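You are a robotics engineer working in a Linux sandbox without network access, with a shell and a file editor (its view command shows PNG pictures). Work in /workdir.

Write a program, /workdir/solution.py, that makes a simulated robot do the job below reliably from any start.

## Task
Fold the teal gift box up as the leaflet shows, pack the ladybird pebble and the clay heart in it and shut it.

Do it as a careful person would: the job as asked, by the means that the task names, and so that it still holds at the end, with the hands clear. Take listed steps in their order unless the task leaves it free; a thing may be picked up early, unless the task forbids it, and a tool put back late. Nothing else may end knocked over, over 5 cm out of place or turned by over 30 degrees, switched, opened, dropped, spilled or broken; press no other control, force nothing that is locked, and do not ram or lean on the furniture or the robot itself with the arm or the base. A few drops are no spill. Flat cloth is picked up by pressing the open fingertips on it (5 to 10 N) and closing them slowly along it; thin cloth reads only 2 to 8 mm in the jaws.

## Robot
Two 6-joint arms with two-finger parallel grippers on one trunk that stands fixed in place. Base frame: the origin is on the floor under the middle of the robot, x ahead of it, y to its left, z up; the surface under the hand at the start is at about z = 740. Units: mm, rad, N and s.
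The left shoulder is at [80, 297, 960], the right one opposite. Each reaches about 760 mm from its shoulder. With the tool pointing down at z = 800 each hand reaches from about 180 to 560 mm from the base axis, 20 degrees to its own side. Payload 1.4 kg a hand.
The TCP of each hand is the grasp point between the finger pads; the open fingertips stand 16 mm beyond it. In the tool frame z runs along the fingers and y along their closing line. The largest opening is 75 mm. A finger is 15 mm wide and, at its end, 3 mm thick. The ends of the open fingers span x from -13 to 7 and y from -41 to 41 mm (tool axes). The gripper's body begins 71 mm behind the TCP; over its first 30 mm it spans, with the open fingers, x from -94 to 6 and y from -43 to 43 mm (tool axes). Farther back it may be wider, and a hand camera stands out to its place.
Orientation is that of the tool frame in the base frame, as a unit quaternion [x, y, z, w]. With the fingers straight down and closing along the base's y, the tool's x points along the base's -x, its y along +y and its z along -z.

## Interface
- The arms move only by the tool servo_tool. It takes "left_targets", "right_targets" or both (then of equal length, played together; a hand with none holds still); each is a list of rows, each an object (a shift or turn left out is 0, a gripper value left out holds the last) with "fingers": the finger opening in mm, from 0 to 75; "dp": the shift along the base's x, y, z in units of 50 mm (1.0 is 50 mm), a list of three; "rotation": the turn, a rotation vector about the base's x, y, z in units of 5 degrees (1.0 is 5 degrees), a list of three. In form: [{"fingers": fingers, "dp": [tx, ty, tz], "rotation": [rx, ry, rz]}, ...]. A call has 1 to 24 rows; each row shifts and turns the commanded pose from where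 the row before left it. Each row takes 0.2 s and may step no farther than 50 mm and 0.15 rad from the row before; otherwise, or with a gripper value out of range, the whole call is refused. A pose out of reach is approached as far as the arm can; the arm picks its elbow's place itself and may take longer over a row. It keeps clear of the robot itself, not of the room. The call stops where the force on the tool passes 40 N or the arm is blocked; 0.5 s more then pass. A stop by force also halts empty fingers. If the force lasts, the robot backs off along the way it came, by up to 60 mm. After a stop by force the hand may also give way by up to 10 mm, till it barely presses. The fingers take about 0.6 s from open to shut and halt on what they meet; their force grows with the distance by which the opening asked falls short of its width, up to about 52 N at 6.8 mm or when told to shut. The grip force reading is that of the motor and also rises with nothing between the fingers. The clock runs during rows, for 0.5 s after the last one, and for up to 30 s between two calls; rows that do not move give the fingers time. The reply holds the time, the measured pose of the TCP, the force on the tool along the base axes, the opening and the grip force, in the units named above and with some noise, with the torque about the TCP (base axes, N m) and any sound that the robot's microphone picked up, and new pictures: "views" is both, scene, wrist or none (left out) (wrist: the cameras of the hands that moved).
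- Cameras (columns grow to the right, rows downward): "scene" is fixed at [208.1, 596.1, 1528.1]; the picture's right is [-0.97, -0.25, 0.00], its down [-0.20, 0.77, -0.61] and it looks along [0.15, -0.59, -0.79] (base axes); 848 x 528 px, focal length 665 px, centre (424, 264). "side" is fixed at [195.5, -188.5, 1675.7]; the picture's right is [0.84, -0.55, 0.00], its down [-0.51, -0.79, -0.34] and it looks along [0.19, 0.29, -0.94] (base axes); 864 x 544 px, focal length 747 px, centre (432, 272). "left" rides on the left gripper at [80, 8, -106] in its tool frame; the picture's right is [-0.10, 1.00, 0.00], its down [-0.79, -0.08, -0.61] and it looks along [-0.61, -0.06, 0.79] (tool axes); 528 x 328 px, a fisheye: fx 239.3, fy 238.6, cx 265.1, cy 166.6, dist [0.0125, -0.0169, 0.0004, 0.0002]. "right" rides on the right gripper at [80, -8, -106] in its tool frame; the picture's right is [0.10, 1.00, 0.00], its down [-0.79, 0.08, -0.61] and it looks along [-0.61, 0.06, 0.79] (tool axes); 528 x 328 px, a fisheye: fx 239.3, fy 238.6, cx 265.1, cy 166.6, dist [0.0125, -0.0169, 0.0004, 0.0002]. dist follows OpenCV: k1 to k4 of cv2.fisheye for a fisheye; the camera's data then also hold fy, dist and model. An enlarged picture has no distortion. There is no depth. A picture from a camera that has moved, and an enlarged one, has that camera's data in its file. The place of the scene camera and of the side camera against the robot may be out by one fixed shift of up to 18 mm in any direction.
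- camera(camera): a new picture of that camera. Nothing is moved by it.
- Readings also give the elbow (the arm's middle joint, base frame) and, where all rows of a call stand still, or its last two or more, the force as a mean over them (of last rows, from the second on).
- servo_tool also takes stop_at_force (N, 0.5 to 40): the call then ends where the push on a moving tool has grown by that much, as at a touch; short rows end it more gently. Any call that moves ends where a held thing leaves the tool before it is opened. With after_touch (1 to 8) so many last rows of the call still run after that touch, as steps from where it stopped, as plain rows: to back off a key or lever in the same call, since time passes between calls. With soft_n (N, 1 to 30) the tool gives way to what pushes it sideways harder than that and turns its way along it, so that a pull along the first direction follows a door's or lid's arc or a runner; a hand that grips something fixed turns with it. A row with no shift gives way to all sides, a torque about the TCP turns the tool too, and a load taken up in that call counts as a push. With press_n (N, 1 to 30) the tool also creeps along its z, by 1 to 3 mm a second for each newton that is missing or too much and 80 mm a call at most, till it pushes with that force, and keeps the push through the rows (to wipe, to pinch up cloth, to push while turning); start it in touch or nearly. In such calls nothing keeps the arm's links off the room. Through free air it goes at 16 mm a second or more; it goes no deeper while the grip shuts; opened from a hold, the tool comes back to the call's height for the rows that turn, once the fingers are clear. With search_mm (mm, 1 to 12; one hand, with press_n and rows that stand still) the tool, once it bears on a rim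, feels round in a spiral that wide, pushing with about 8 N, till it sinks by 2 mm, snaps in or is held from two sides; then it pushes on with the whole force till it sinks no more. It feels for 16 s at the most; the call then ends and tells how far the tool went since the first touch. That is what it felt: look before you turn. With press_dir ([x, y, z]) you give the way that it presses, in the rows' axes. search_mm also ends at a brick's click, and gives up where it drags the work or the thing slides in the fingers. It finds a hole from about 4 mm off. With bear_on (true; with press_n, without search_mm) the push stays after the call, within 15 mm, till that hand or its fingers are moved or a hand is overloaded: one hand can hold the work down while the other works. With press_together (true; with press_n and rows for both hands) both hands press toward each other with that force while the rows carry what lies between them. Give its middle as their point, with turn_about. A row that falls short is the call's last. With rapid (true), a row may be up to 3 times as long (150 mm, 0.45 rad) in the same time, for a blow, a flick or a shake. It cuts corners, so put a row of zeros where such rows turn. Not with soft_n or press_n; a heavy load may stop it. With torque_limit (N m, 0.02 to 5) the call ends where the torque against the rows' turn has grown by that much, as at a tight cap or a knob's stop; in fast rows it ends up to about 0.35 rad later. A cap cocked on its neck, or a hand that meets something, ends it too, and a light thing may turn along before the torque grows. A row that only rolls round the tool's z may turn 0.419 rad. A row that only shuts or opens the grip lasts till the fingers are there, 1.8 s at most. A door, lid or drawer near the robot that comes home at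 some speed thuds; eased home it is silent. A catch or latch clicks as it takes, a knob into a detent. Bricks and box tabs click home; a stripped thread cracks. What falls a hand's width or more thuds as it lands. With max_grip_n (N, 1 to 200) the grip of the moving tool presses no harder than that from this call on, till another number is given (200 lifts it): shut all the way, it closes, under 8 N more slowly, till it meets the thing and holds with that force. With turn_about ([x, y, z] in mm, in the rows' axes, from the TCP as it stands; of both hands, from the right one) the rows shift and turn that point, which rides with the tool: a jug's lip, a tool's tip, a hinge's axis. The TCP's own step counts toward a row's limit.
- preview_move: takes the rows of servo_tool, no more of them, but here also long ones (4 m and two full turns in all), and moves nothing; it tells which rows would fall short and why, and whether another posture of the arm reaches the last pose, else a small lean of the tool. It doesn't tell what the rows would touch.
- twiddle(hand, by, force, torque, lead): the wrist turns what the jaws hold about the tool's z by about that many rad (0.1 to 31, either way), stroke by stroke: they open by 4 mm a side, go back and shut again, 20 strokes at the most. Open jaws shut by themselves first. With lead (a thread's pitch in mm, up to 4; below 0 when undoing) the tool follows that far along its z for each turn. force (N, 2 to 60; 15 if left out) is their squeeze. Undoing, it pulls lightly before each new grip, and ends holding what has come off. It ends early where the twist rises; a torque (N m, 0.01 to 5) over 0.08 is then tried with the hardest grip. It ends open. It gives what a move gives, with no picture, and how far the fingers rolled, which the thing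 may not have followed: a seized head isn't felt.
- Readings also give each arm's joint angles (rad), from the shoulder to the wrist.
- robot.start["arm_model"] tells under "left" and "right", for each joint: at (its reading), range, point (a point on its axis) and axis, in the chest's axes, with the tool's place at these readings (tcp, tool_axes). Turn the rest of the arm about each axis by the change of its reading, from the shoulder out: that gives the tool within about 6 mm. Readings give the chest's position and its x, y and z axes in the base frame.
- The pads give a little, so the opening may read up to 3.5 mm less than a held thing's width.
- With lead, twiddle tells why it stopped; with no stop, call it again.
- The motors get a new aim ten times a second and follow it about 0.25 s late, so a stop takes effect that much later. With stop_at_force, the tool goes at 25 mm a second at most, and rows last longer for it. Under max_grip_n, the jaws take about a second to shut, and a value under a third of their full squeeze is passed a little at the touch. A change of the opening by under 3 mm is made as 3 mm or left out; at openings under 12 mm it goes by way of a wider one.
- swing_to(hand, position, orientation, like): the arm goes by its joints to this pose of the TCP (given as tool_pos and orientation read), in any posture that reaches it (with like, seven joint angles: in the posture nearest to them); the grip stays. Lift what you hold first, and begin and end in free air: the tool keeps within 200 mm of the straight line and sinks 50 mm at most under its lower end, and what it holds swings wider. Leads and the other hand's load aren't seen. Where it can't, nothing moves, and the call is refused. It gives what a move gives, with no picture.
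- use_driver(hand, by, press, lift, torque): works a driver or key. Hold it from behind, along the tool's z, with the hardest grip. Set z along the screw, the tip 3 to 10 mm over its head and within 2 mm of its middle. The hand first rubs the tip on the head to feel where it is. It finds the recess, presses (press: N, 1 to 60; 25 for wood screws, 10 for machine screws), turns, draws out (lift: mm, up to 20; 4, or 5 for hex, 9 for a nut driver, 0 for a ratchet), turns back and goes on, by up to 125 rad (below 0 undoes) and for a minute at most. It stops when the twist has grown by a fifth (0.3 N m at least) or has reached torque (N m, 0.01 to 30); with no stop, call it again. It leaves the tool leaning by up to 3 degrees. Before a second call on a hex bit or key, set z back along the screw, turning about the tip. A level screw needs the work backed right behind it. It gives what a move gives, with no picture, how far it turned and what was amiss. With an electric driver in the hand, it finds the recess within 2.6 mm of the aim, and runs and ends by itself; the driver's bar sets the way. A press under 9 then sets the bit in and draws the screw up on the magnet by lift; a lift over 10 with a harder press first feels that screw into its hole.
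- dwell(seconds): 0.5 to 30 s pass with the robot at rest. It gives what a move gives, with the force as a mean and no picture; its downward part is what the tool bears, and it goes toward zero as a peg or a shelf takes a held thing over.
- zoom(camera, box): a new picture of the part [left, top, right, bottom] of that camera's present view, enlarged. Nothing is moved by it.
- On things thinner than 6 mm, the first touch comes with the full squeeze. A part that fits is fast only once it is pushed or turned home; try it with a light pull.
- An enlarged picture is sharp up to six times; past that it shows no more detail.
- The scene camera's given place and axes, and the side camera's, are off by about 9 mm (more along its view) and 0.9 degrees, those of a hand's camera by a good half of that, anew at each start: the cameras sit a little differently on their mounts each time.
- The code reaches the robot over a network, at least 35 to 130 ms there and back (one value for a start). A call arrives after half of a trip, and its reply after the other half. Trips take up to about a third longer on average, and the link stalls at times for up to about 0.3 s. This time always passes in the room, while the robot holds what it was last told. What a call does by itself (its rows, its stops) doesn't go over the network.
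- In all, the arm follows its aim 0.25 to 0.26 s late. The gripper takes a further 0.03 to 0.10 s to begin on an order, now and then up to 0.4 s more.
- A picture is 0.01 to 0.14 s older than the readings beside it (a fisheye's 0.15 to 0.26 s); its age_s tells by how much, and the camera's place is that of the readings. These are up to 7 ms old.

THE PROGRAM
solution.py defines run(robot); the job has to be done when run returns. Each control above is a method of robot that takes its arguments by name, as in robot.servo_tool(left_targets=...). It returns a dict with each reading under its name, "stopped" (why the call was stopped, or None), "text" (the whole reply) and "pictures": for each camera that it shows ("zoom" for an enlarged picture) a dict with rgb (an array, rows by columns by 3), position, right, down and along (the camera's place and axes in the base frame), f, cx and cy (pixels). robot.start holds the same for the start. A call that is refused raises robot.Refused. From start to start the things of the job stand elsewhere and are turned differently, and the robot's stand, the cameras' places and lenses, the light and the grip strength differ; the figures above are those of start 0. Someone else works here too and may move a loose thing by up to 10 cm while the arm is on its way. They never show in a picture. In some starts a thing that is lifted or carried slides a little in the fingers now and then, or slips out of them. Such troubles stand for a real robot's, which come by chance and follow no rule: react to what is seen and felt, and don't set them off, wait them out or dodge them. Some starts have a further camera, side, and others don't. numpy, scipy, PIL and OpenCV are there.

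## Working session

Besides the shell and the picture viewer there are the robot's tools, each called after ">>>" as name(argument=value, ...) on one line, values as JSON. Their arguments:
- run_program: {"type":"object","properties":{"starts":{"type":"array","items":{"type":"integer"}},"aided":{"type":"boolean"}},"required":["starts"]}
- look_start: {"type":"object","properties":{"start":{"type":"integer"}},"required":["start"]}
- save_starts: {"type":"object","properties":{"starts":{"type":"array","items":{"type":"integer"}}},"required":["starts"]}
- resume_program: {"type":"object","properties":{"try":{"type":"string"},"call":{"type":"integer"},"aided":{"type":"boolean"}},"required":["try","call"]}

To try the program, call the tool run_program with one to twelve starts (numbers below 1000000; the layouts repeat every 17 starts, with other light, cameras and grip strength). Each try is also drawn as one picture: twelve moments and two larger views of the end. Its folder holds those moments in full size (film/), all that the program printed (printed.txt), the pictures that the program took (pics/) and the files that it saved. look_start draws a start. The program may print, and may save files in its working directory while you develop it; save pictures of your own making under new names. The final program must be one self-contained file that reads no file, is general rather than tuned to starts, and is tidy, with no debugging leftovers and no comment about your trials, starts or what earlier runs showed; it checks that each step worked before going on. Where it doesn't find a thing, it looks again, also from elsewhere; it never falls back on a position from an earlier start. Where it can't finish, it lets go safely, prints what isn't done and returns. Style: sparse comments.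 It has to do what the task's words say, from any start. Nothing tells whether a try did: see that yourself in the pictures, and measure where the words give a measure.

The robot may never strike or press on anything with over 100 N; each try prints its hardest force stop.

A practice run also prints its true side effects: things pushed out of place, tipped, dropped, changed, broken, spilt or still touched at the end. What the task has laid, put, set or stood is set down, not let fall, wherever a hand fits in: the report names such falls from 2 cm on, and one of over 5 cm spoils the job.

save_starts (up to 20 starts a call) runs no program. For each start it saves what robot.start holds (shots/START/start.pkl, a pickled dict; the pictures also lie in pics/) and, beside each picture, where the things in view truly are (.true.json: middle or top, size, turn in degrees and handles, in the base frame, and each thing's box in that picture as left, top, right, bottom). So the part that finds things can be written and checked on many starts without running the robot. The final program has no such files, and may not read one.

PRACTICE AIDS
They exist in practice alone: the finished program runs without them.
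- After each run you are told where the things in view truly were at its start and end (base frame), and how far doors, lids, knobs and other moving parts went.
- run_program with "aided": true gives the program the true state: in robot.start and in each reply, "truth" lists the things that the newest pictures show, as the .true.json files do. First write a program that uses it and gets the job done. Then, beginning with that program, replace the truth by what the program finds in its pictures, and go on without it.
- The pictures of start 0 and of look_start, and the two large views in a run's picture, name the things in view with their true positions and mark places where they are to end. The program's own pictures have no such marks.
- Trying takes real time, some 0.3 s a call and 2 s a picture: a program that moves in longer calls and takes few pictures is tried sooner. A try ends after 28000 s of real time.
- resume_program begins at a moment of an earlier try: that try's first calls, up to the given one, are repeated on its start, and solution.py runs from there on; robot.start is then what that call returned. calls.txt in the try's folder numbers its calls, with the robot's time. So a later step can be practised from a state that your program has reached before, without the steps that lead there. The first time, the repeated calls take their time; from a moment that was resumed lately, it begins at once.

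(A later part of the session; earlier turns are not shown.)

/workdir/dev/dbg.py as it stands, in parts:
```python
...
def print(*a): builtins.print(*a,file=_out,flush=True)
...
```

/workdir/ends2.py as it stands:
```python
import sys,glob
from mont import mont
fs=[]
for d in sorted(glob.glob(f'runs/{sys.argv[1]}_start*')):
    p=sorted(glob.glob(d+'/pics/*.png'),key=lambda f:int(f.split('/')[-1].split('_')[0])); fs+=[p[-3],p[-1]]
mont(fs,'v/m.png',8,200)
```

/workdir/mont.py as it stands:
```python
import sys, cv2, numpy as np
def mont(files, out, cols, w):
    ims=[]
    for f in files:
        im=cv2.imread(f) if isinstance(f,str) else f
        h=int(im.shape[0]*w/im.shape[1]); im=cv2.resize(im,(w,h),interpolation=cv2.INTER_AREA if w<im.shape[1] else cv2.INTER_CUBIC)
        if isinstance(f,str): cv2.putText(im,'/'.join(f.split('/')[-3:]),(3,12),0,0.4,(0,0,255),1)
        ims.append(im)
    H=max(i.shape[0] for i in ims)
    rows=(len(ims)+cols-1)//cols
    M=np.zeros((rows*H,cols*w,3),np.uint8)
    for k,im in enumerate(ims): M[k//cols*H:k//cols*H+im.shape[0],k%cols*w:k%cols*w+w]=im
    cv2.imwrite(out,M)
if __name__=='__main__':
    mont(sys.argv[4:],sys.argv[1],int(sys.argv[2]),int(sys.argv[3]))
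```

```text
truly, at the end (base frame, mm): teal gift box middle [428.0, 8.0, 741.0], turned -87.0 degrees; ladybird pebble middle [429.0, 34.0, 754.0], turned -176.0 degrees; teal gift box inside top [432.0, 8.0, 743.0], turned -87.0 degrees; clay heart middle [432.0, -22.0, 751.0], turned -38.0 degrees; teal gift box left wall top middle [424.0, 88.0, 802.0], turned to 92.9 degrees (shut 90.0, open 0.0); teal gift box right wall top middle [432.0, -72.0, 802.0], turned to 92.1 degrees (shut 90.0, open 0.0); teal gift box left front ear middle [396.0, 87.0, 771.0], turned to 90.0 degrees (shut 90.0, open 0.0); teal gift box left outer wall middle [424.0, 92.0, 772.0], turned to 89.6 degrees (shut 90.0, open 0.0); teal gift box right front ear middle [404.0, -73.0, 771.0], turned to 89.4 degrees (shut 90.0, open 0.0); teal gift box left inner wall middle [424.0, 84.0, 773.0], turned to 86.5 degrees (shut 90.0, open 0.0); teal gift box left lid wing middle [426.0, 78.0, 778.0], turned to 95.0 degrees (shut 90.0, open 0.0); teal gift box right outer wall middle [432.0, -75.0, 772.0], turned to 89.6 degrees (shut 90.0, open 0.0); teal gift box left back ear middle [451.0, 89.0, 770.0], turned to 90.1 degrees (shut 90.0, open 0.0); teal gift box right inner wall middle [432.0, -68.0, 773.0], turned to 87.2 degrees (shut 90.0, open 0.0); teal gift box right lid wing middle [433.0, -62.0, 778.0], turned to 93.3 degrees (shut 90.0, open 0.0); white one-by-four window frame middle [472.0, -393.0, 761.0], turned 93.0 degrees
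truly, parts that move: teal gift box left inner wall turns from 90 (shut) to 0 (open) degrees: -0 at the start, -0 to 136.8 on the way, 86.5 at the end; teal gift box left front ear turns from 90 (shut) to 0 (open) degrees: -0 at the start, -0 to 171.9 on the way, 90 at the end; teal gift box left wall top turns from 90 (shut) to 0 (open) degrees: -0 at the start, -0.5 to 94.1 on the way, 92.9 at the end; teal gift box left outer wall turns from 90 (shut) to 0 (open) degrees: -0 at the start, -1.7 to 90.5 on the way, 89.6 at the end; teal gift box front wall turns from 90 (shut) to 0 (open) degrees: 0 at the start, 0 to 120.9 on the way, 89.2 at the end; teal gift box left back ear turns from 90 (shut) to 0 (open) degrees: 0 at the start, -0.6 to 167 on the way, 90.1 at the end; teal gift box back wall turns from 90 (shut) to 0 (open) degrees: -0 at the start, -0 to 93 on the way, 91.2 at the end; teal gift box left lid wing turns from 90 (shut) to 0 (open) degrees: 0 at the start, -0.1 to 164.6 on the way, 95 at the end

start 662164: the program ran to its end; ended at 1032 s after 529 calls; force stops 0; side effects: none; picture: runs/143_start662164/film.png
truly, at the start (base frame, mm): teal gift box middle [399.0, 114.0, 741.0], turned -90.0 degrees; ladybird pebble middle [596.0, 260.0, 751.0], turned -159.0 degrees; teal gift box inside top [403.0, 114.0, 743.0], turned -90.0 degrees; clay heart middle [479.0, -266.0, 748.0], turned 64.0 degrees; mercury ball middle [423.0, 663.0, 773.0], turned -170.0 degrees; white one-by-four window frame middle [372.0, -493.0, 761.0], turned 93.0 degrees; black one-by-two brick middle [368.0, -574.0, 752.0], turned -88.0 degrees; orange three-by-eight building plate middle [449.0, -525.0, 745.0], turned 89.0 degrees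; painting block middle [498.0, 695.0, 750.0], turned -90.0 degrees; neptune ball middle [573.0, 663.0, 781.0], turned -170.0 degrees; pink two-by-three brick middle [524.0, -485.0, 752.0], turned -88.0 degrees; teal gift box left inner wall middle [400.0, 295.0, 741.0], turned to -0.0 degrees (shut 90.0, open 0.0); pink two-by-three brick middle [523.0, -563.0, 752.0], turned 89.0 degrees; teal gift box left wall top middle [400.0, 262.0, 741.0], turned to -0.0 degrees (shut 90.0, open 0.0); light blue two-by-four brick middle [587.0, -494.0, 752.0], turned -87.0 degrees; teal gift box left front ear middle [322.0, 215.0, 741.0], turned to -0.0 degrees (shut 90.0, open 0.0)
truly, at the end (base frame, mm): teal gift box middle [439.0, 6.0, 741.0], turned -90.0 degrees; ladybird pebble middle [438.0, 32.0, 754.0], turned 176.0 degrees; teal gift box inside top [443.0, 6.0, 743.0], turned -90.0 degrees; clay heart middle [440.0, -24.0, 751.0], turned -43.0 degrees; teal gift box left wall top middle [439.0, 86.0, 802.0], turned to 92.8 degrees (shut 90.0, open 0.0); teal gift box right wall top middle [439.0, -74.0, 803.0], turned to 90.1 degrees (shut 90.0, open 0.0); teal gift box left front ear middle [411.0, 86.0, 771.0], turned to 90.0 degrees (shut 90.0, open 0.0); teal gift box left outer wall middle [439.0, 90.0, 772.0], turned to 89.6 degrees (shut 90.0, open 0.0); teal gift box left inner wall middle [439.0, 82.0, 773.0], turned to 86.6 degrees (shut 90.0, open 0.0); teal gift box left lid wing middle [441.0, 77.0, 778.0], turned to 92.9 degrees (shut 90.0, open 0.0); teal gift box right front ear middle [411.0, -74.0, 771.0], turned to 89.4 degrees (shut 90.0, open 0.0); teal gift box right outer wall middle [439.0, -77.0, 772.0], turned to 89.5 degrees (shut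 90.0, open 0.0); teal gift box left back ear middle [466.0, 86.0, 770.0], turned to 90.0 degrees (shut 90.0, open 0.0); teal gift box right inner wall middle [439.0, -70.0, 773.0], turned to 89.2 degrees (shut 90.0, open 0.0); teal gift box right lid wing middle [440.0, -64.0, 778.0], turned to 95.2 degrees (shut 90.0, open 0.0); teal gift box right back ear middle [466.0, -74.0, 770.0], turned to 89.4 degrees (shut 90.0, open 0.0)
truly, parts that move: teal gift box left inner wall turns from 90 (shut) to 0 (open) degrees: -0 at the start, -0 to 139.4 on the way, 86.6 at the end; teal gift box left wall top turns from 90 (shut) to 0 (open) degrees: -0 at the start, -0.3 to 94.1 on the way, 92.8 at the end; teal gift box left front ear turns from 90 (shut) to 0 (open) degrees: -0 at the start, -0 to 167.7 on the way, 90 at the end; teal gift box left outer wall turns from 90 (shut) to 0 (open) degrees: -0 at the start, -1.4 to 90.5 on the way, 89.6 at the end; teal gift box front wall turns from 90 (shut) to 0 (open) degrees: 0 at the start, 0 to 128.2 on the way, 89.2 at the end; teal gift box left back ear turns from 90 (shut) to 0 (open) degrees: 0 at the start, -0.3 to 165.3 on the way, 90 at the end; teal gift box back wall turns from 90 (shut) to 0 (open) degrees: -0 at the start, -0 to 93.2 on the way, 91.2 at the end; teal gift box left lid wing turns from 90 (shut) to 0 (open) degrees: 0 at the start, -2.2 to 160.6 on the way, 92.9 at the end

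start 618646: the program ran to its end; ended at 1139 s after 581 calls; force stops 0; side effects: none; picture: runs/143_start618646/film.png
truly, at the start (base frame, mm): teal gift box middle [510.0, 73.0, 741.0], turned 116.0 degrees; ladybird pebble middle [507.0, 266.0, 751.0], turned 7.0 degrees; teal gift box inside top [506.0, 71.0, 743.0], turned 116.0 degrees; clay heart middle [466.0, -190.0, 748.0], turned -73.0 degrees; mercury ball middle [473.0, 663.0, 773.0], turned -170.0 degrees; white one-by-four window frame middle [422.0, -493.0, 761.0], turned 93.0 degrees; black one-by-two brick middle [418.0, -574.0, 752.0], turned -88.0 degrees; painting block middle [548.0, 695.0, 750.0], turned -90.0 degrees; orange three-by-eight building plate middle [499.0, -525.0, 745.0], turned 89.0 degrees; neptune ball middle [623.0, 663.0, 781.0], turned -170.0 degrees; pink two-by-three brick middle [574.0, -485.0, 752.0], turned -88.0 degrees; teal gift box right inner wall middle [431.0, 235.0, 741.0], turned to -0.0 degrees (shut 90.0, open 0.0); pink two-by-three brick middle [573.0, -563.0, 752.0], turned 89.0 degrees; teal gift box right wall top middle [445.0, 206.0, 741.0], turned to -0.0 degrees (shut 90.0, open 0.0); light blue two-by-four brick middle [637.0, -494.0, 752.0], turned -87.0 degrees
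truly, at the end (base frame, mm): teal gift box middle [433.0, 0.0, 741.0], turned -92.0 degrees; ladybird pebble middle [433.0, 24.0, 754.0], turned -2.0 degrees; teal gift box inside top [437.0, 0.0, 743.0], turned -92.0 degrees; clay heart middle [434.0, -31.0, 751.0], turned -47.0 degrees; teal gift box left wall top middle [435.0, 80.0, 802.0], turned to 93.2 degrees (shut 90.0, open 0.0); teal gift box right wall top middle [430.0, -80.0, 802.0], turned to 91.8 degrees (shut 90.0, open 0.0); teal gift box left front ear middle [407.0, 81.0, 771.0], turned to 90.0 degrees (shut 90.0, open 0.0); teal gift box left outer wall middle [435.0, 83.0, 772.0], turned to 89.6 degrees (shut 90.0, open 0.0); teal gift box left inner wall middle [435.0, 76.0, 772.0], turned to 86.2 degrees (shut 90.0, open 0.0); teal gift box right front ear middle [402.0, -79.0, 771.0], turned to 89.4 degrees (shut 90.0, open 0.0); teal gift box left lid wing middle [436.0, 71.0, 778.0], turned to 92.6 degrees (shut 90.0, open 0.0); teal gift box right outer wall middle [430.0, -84.0, 772.0], turned to 89.6 degrees (shut 90.0, open 0.0); teal gift box right inner wall middle [430.0, -77.0, 773.0], turned to 87.5 degrees (shut 90.0, open 0.0); teal gift box left back ear middle [462.0, 79.0, 770.0], turned to 90.1 degrees (shut 90.0, open 0.0); teal gift box right lid wing middle [432.0, -70.0, 778.0], turned to 95.4 degrees (shut 90.0, open 0.0); teal gift box right back ear middle [457.0, -81.0, 770.0], turned to 89.4 degrees (shut 90.0, open 0.0)
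truly, parts that move: teal gift box right inner wall turns from 90 (shut) to 0 (open) degrees: -0 at the start, -0.1 to 135.7 on the way, 87.5 at the end; teal gift box right wall top turns from 90 (shut) to 0 (open) degrees: -0 at the start, -0.1 to 93.7 on the way, 91.8 at the end; teal gift box right back ear turns from 90 (shut) to 0 (open) degrees: 0 at the start, -1 to 171 on the way, 89.4 at the end; teal gift box right outer wall turns from 90 (shut) to 0 (open) degrees: -0 at the start, -0.1 to 90.5 on the way, 89.6 at the end; teal gift box right lid wing turns from 90 (shut) to 0 (open) degrees: 0 at the start, 0 to 164.9 on the way, 95.4 at the end; teal gift box right front ear turns from 90 (shut) to 0 (open) degrees: -0 at the start, -0 to 171.9 on the way, 89.4 at the end; teal gift box back wall turns from 90 (shut) to 0 (open) degrees: -0 at the start, -0 to 93 on the way, 91.2 at the end; teal gift box lid turns from 90 (shut) to 0 (open) degrees: -0 at the start, -3.7 to 91.5 on the way, 91.5 at the end

start 775693: the program ran to its end; ended at 1115 s after 553 calls; force stops 1, the hardest at 40 N; side effects: none; picture: runs/143_start775693/film.png
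truly, at the start (base frame, mm): teal gift box middle [275.0, 98.0, 741.0], turned -55.0 degrees; ladybird pebble middle [363.0, 325.0, 751.0], turned -64.0 degrees; teal gift box inside top [279.0, 100.0, 743.0], turned -55.0 degrees; clay heart middle [402.0, -165.0, 748.0], turned -148.0 degrees; teal gift box right front ear middle [269.0, -30.0, 741.0], turned to -0.0 degrees (shut 90.0, open 0.0); teal gift box left lid wing middle [351.0, 265.0, 741.0], turned to 0.0 degrees (shut 90.0, open 0.0); teal gift box right outer wall middle [340.0, 4.0, 741.0], turned to -0.0 degrees (shut 90.0, open 0.0); teal gift box right wall top middle [360.0, -24.0, 741.0], turned to -0.0 degrees (shut 90.0, open 0.0); teal gift box right inner wall middle [379.0, -51.0, 741.0], turned to -0.0 degrees (shut 90.0, open 0.0); teal gift box front wall middle [210.0, 53.0, 741.0], turned to 0.0 degrees (shut 90.0, open 0.0); teal gift box tuck flap middle [466.0, 230.0, 741.0], turned to -0.0 degrees (shut 90.0, open 0.0); teal gift box left back ear middle [282.0, 225.0, 741.0], turned to 0.0 degrees (shut 90.0, open 0.0); teal gift box lid middle [405.0, 188.0, 741.0], turned to -0.0 degrees (shut 90.0, open 0.0); teal gift box right back ear middle [397.0, 59.0, 741.0], turned to 0.0 degrees (shut 90.0, open 0.0); teal gift box back wall middle [341.0, 143.0, 741.0], turned to -0.0 degrees (shut 90.0, open 0.0); teal gift box left wall top middle [191.0, 219.0, 741.0], turned to -0.0 degrees (shut 90.0, open 0.0)
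truly, at the end (base frame, mm): teal gift box middle [430.0, 7.0, 741.0], turned -88.0 degrees; ladybird pebble middle [429.0, 31.0, 754.0], turned -2.0 degrees; clay heart middle [427.0, -14.0, 751.0], turned 139.0 degrees; teal gift box left wall top middle [428.0, 87.0, 802.0], turned to 92.8 degrees (shut 90.0, open 0.0); teal gift box left outer wall middle [427.0, 90.0, 772.0], turned to 89.6 degrees (shut 90.0, open 0.0); teal gift box right wall top middle [433.0, -74.0, 802.0], turned to 92.1 degrees (shut 90.0, open 0.0); teal gift box left front ear middle [400.0, 85.0, 771.0], turned to 90.0 degrees (shut 90.0, open 0.0); teal gift box left inner wall middle [428.0, 83.0, 773.0], turned to 86.6 degrees (shut 90.0, open 0.0); teal gift box left lid wing middle [430.0, 77.0, 778.0], turned to 94.2 degrees (shut 90.0, open 0.0); teal gift box left back ear middle [455.0, 87.0, 770.0], turned to 90.0 degrees (shut 90.0, open 0.0); teal gift box right front ear middle [405.0, -74.0, 771.0], turned to 89.4 degrees (shut 90.0, open 0.0); teal gift box right outer wall middle [433.0, -77.0, 772.0], turned to 89.6 degrees (shut 90.0, open 0.0); teal gift box right inner wall middle [433.0, -70.0, 773.0], turned to 87.2 degrees (shut 90.0, open 0.0); teal gift box right lid wing middle [434.0, -64.0, 778.0], turned to 94.3 degrees (shut 90.0, open 0.0); pink two-by-three brick middle [424.0, -435.0, 752.0], turned -88.0 degrees; teal gift box lid middle [431.0, 7.0, 800.0], turned to 91.5 degrees (shut 90.0, open 0.0)
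truly, parts that move: teal gift box right front ear turns from 90 (shut) to 0 (open) degrees: -0 at the start, -0 to 171.9 on the way, 89.4 at the end; teal gift box left lid wing turns from 90 (shut) to 0 (open) degrees: 0 at the start, 0 to 164.1 on the way, 94.2 at the end; teal gift box right outer wall turns from 90 (shut) to 0 (open) degrees: -0 at the start, -0.1 to 90.5 on the way, 89.6 at the end; teal gift box right wall top turns from 90 (shut) to 0 (open) degrees: -0 at the start, -0 to 93.9 on the way, 92.1 at the end; teal gift box right inner wall turns from 90 (shut) to 0 (open) degrees: -0 at the start, -0 to 138.6 on the way, 87.2 at the end; teal gift box front wall turns from 90 (shut) to 0 (open) degrees: 0 at the start, 0 to 123.7 on the way, 89.2 at the end; teal gift box tuck flap turns from 90 (shut) to 0 (open) degrees: -0 at the start, -0 to 120.7 on the way, 88.1 at the end; teal gift box left back ear turns from 90 (shut) to 0 (open) degrees: 0 at the start, -0.6 to 170.9 on the way, 90 at the end
```

```bash
cd /workdir && for d in runs/143_start*; do echo "$d: $(wc -c < $d/printed.txt) $(head -c 300 $d/printed.txt)"; done; rm -f v/m.png; python3 ends2.py 143; ls -la v/m.png; python3 -c "
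from PIL import Image; print(Image.open('v/m.png').size)"
```

```text
runs/143_start109167: 0 
runs/143_start256347: 0 
runs/143_start309388: 0 
runs/143_start399605: 0 
runs/143_start478935: 0 
runs/143_start517907: 0 
runs/143_start617838: 0 
runs/143_start618646: 0 
runs/143_start662164: 0 
runs/143_start775693: 0 
runs/143_start785180: 0 
runs/143_start855854: 0 
-rw-r--r-- 1 agent agent 1430604 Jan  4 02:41 v/m.png
(1600, 600)
```

View /workdir/v/m.png

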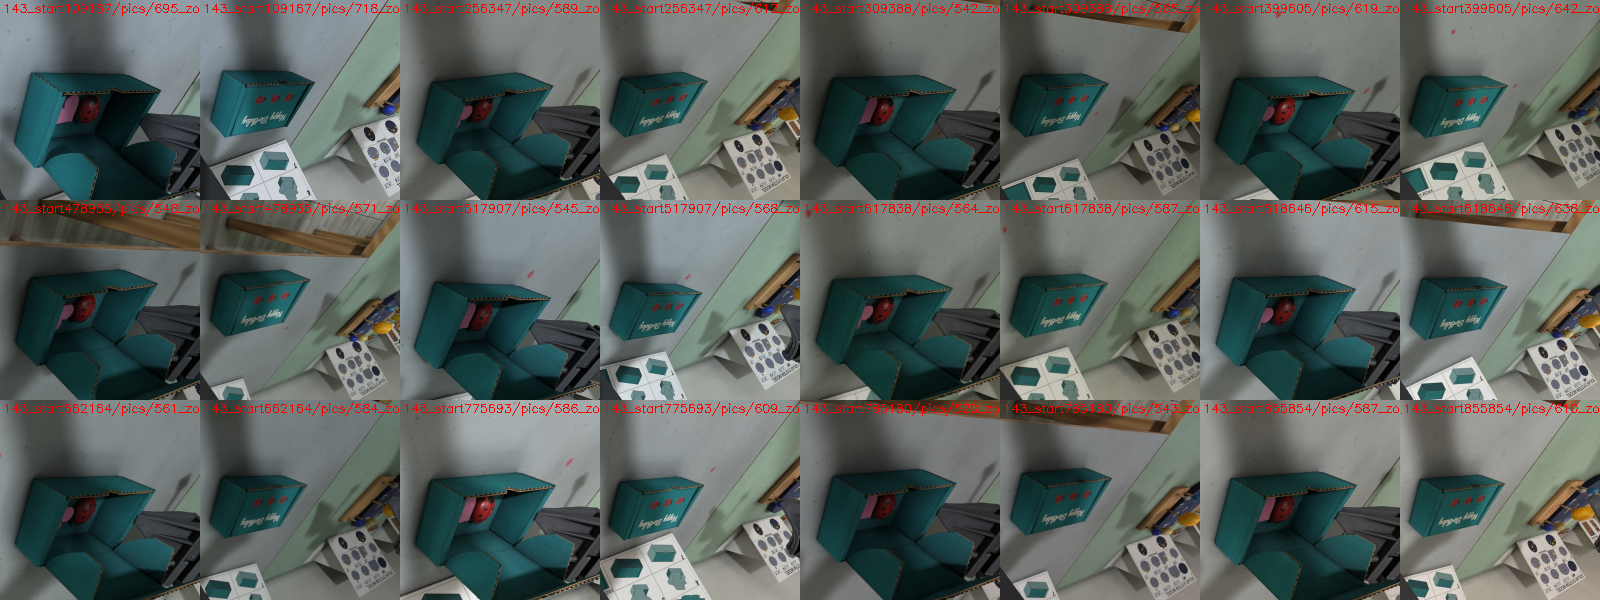

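```bash
cd /workdir && cmp solution.py bak/solution_143.py && echo same; ls runs/143_start617838 runs/143 2>/dev/null | head -20; ls runs | sed 's/_start.*//' | sort -n | uniq -c | awk '{printf "%s:%s ", $2, $1}'; echo; head -3 runs/143_start617838/calls.txt | cut -c1-200; grep -n "#" solution.py | wc -l
```

```text
same
runs/143_start617838:
calls.txt
film
film.png
pics
printed.txt
solution.py
002:1 003:1 004:2 005:1 006:1 007:1 008:1 009:1 010:1 011:1 012:1 013:1 014:1 015:1 016:1 017:1 018:1 019:1 020:1 021:1 022:1 023:1 024:1 025:1 026:1 027:1 028:1 029:1 030:1 031:1 032:1 033:1 034:1 035:1 036:1 037:1 038:1 039:1 040:1 041:1 042:1 043:1 044:1 045:1 046:1 047:1 048:1 049:1 050:1 051:1 052:1 053:1 054:1 055:1 056:1 057:1 058:1 059:1 060:1 061:1 062:1 063:1 064:1 065:1 066:1 067:1 068:1 069:1 070:1 071:1 072:1 073:1 074:1 075:1 076:1 077:1 078:1 079:1 080:1 081:1 082:1 083:1 084:1 085:1 086:1 087:1 088:1 089:1 090:1 091:1 092:7 093:3 094:1 095:5 096:1 097:1 098:5 099:5 100:1 101:1 102:1 103:1 104:1 105:5 106:7 107:1 108:1 109:1 110:1 111:10 112:1 113:1 114:1 115:1 116:10 117:1 118:1 119:1 120:1 121:1 122:1 123:1 124:1 125:1 126:1 127:1 128:10 130:1 131:9 132:1 133:1 134:1 135:9 136:10 137:10 138:12 139:2 140:1 141:1 142:1 143:12 
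1 2.2 s servo_tool
2 4.2 s servo_tool
3 8.2 s servo_tool
8
```

```bash
cd /workdir && rm -f v/m.png; python3 ends2.py 138; ls -la v/m.png; cat runs/138_start*/printed.txt runs/116_start*/printed.txt | cut -c1-200 | head
```

```text
-rw-r--r-- 1 agent agent 1432538 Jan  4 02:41 v/m.png
Stopped because the clay heart isn't to be seen. Not done: packing the pebble and the heart, folding the lid's flaps, shutting the lid.
Stopped because the box isn't to be made out. Not done: locking the side walls, packing the pebble and the heart, folding the lid's flaps, shutting the lid.
```

View /workdir/v/m.png

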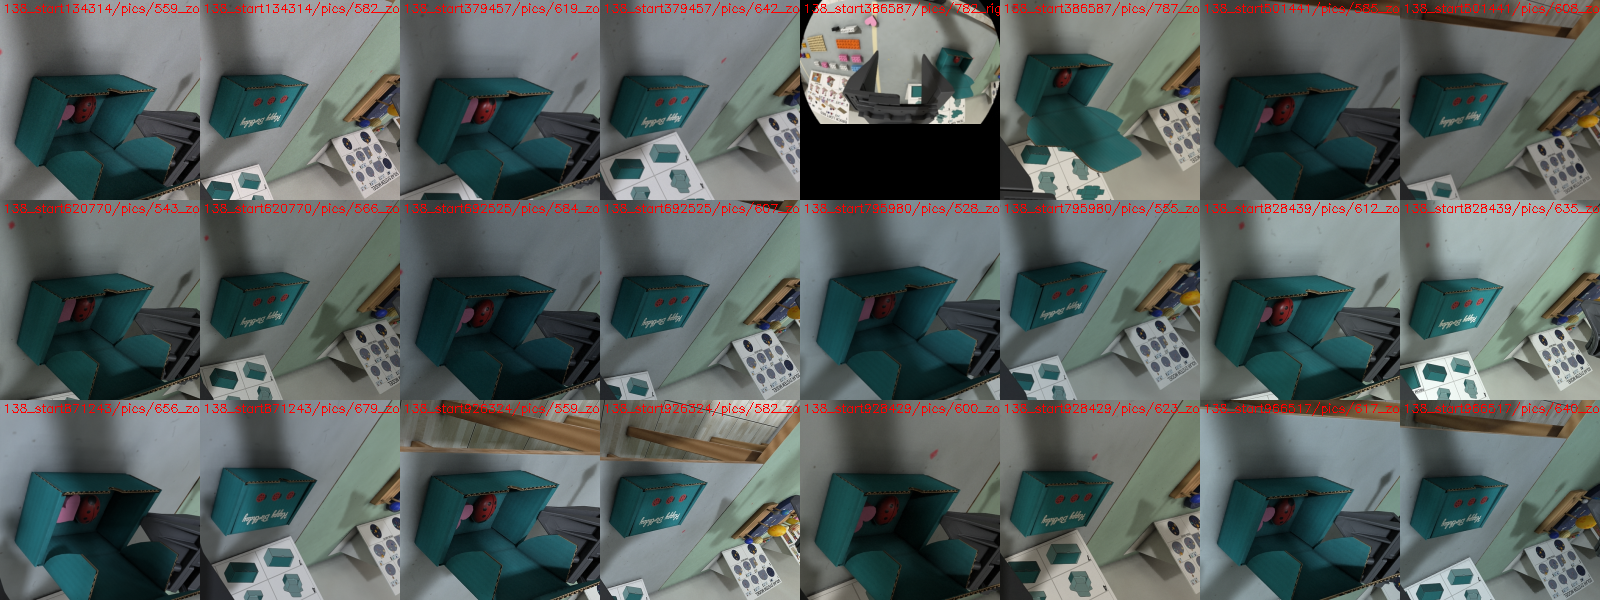

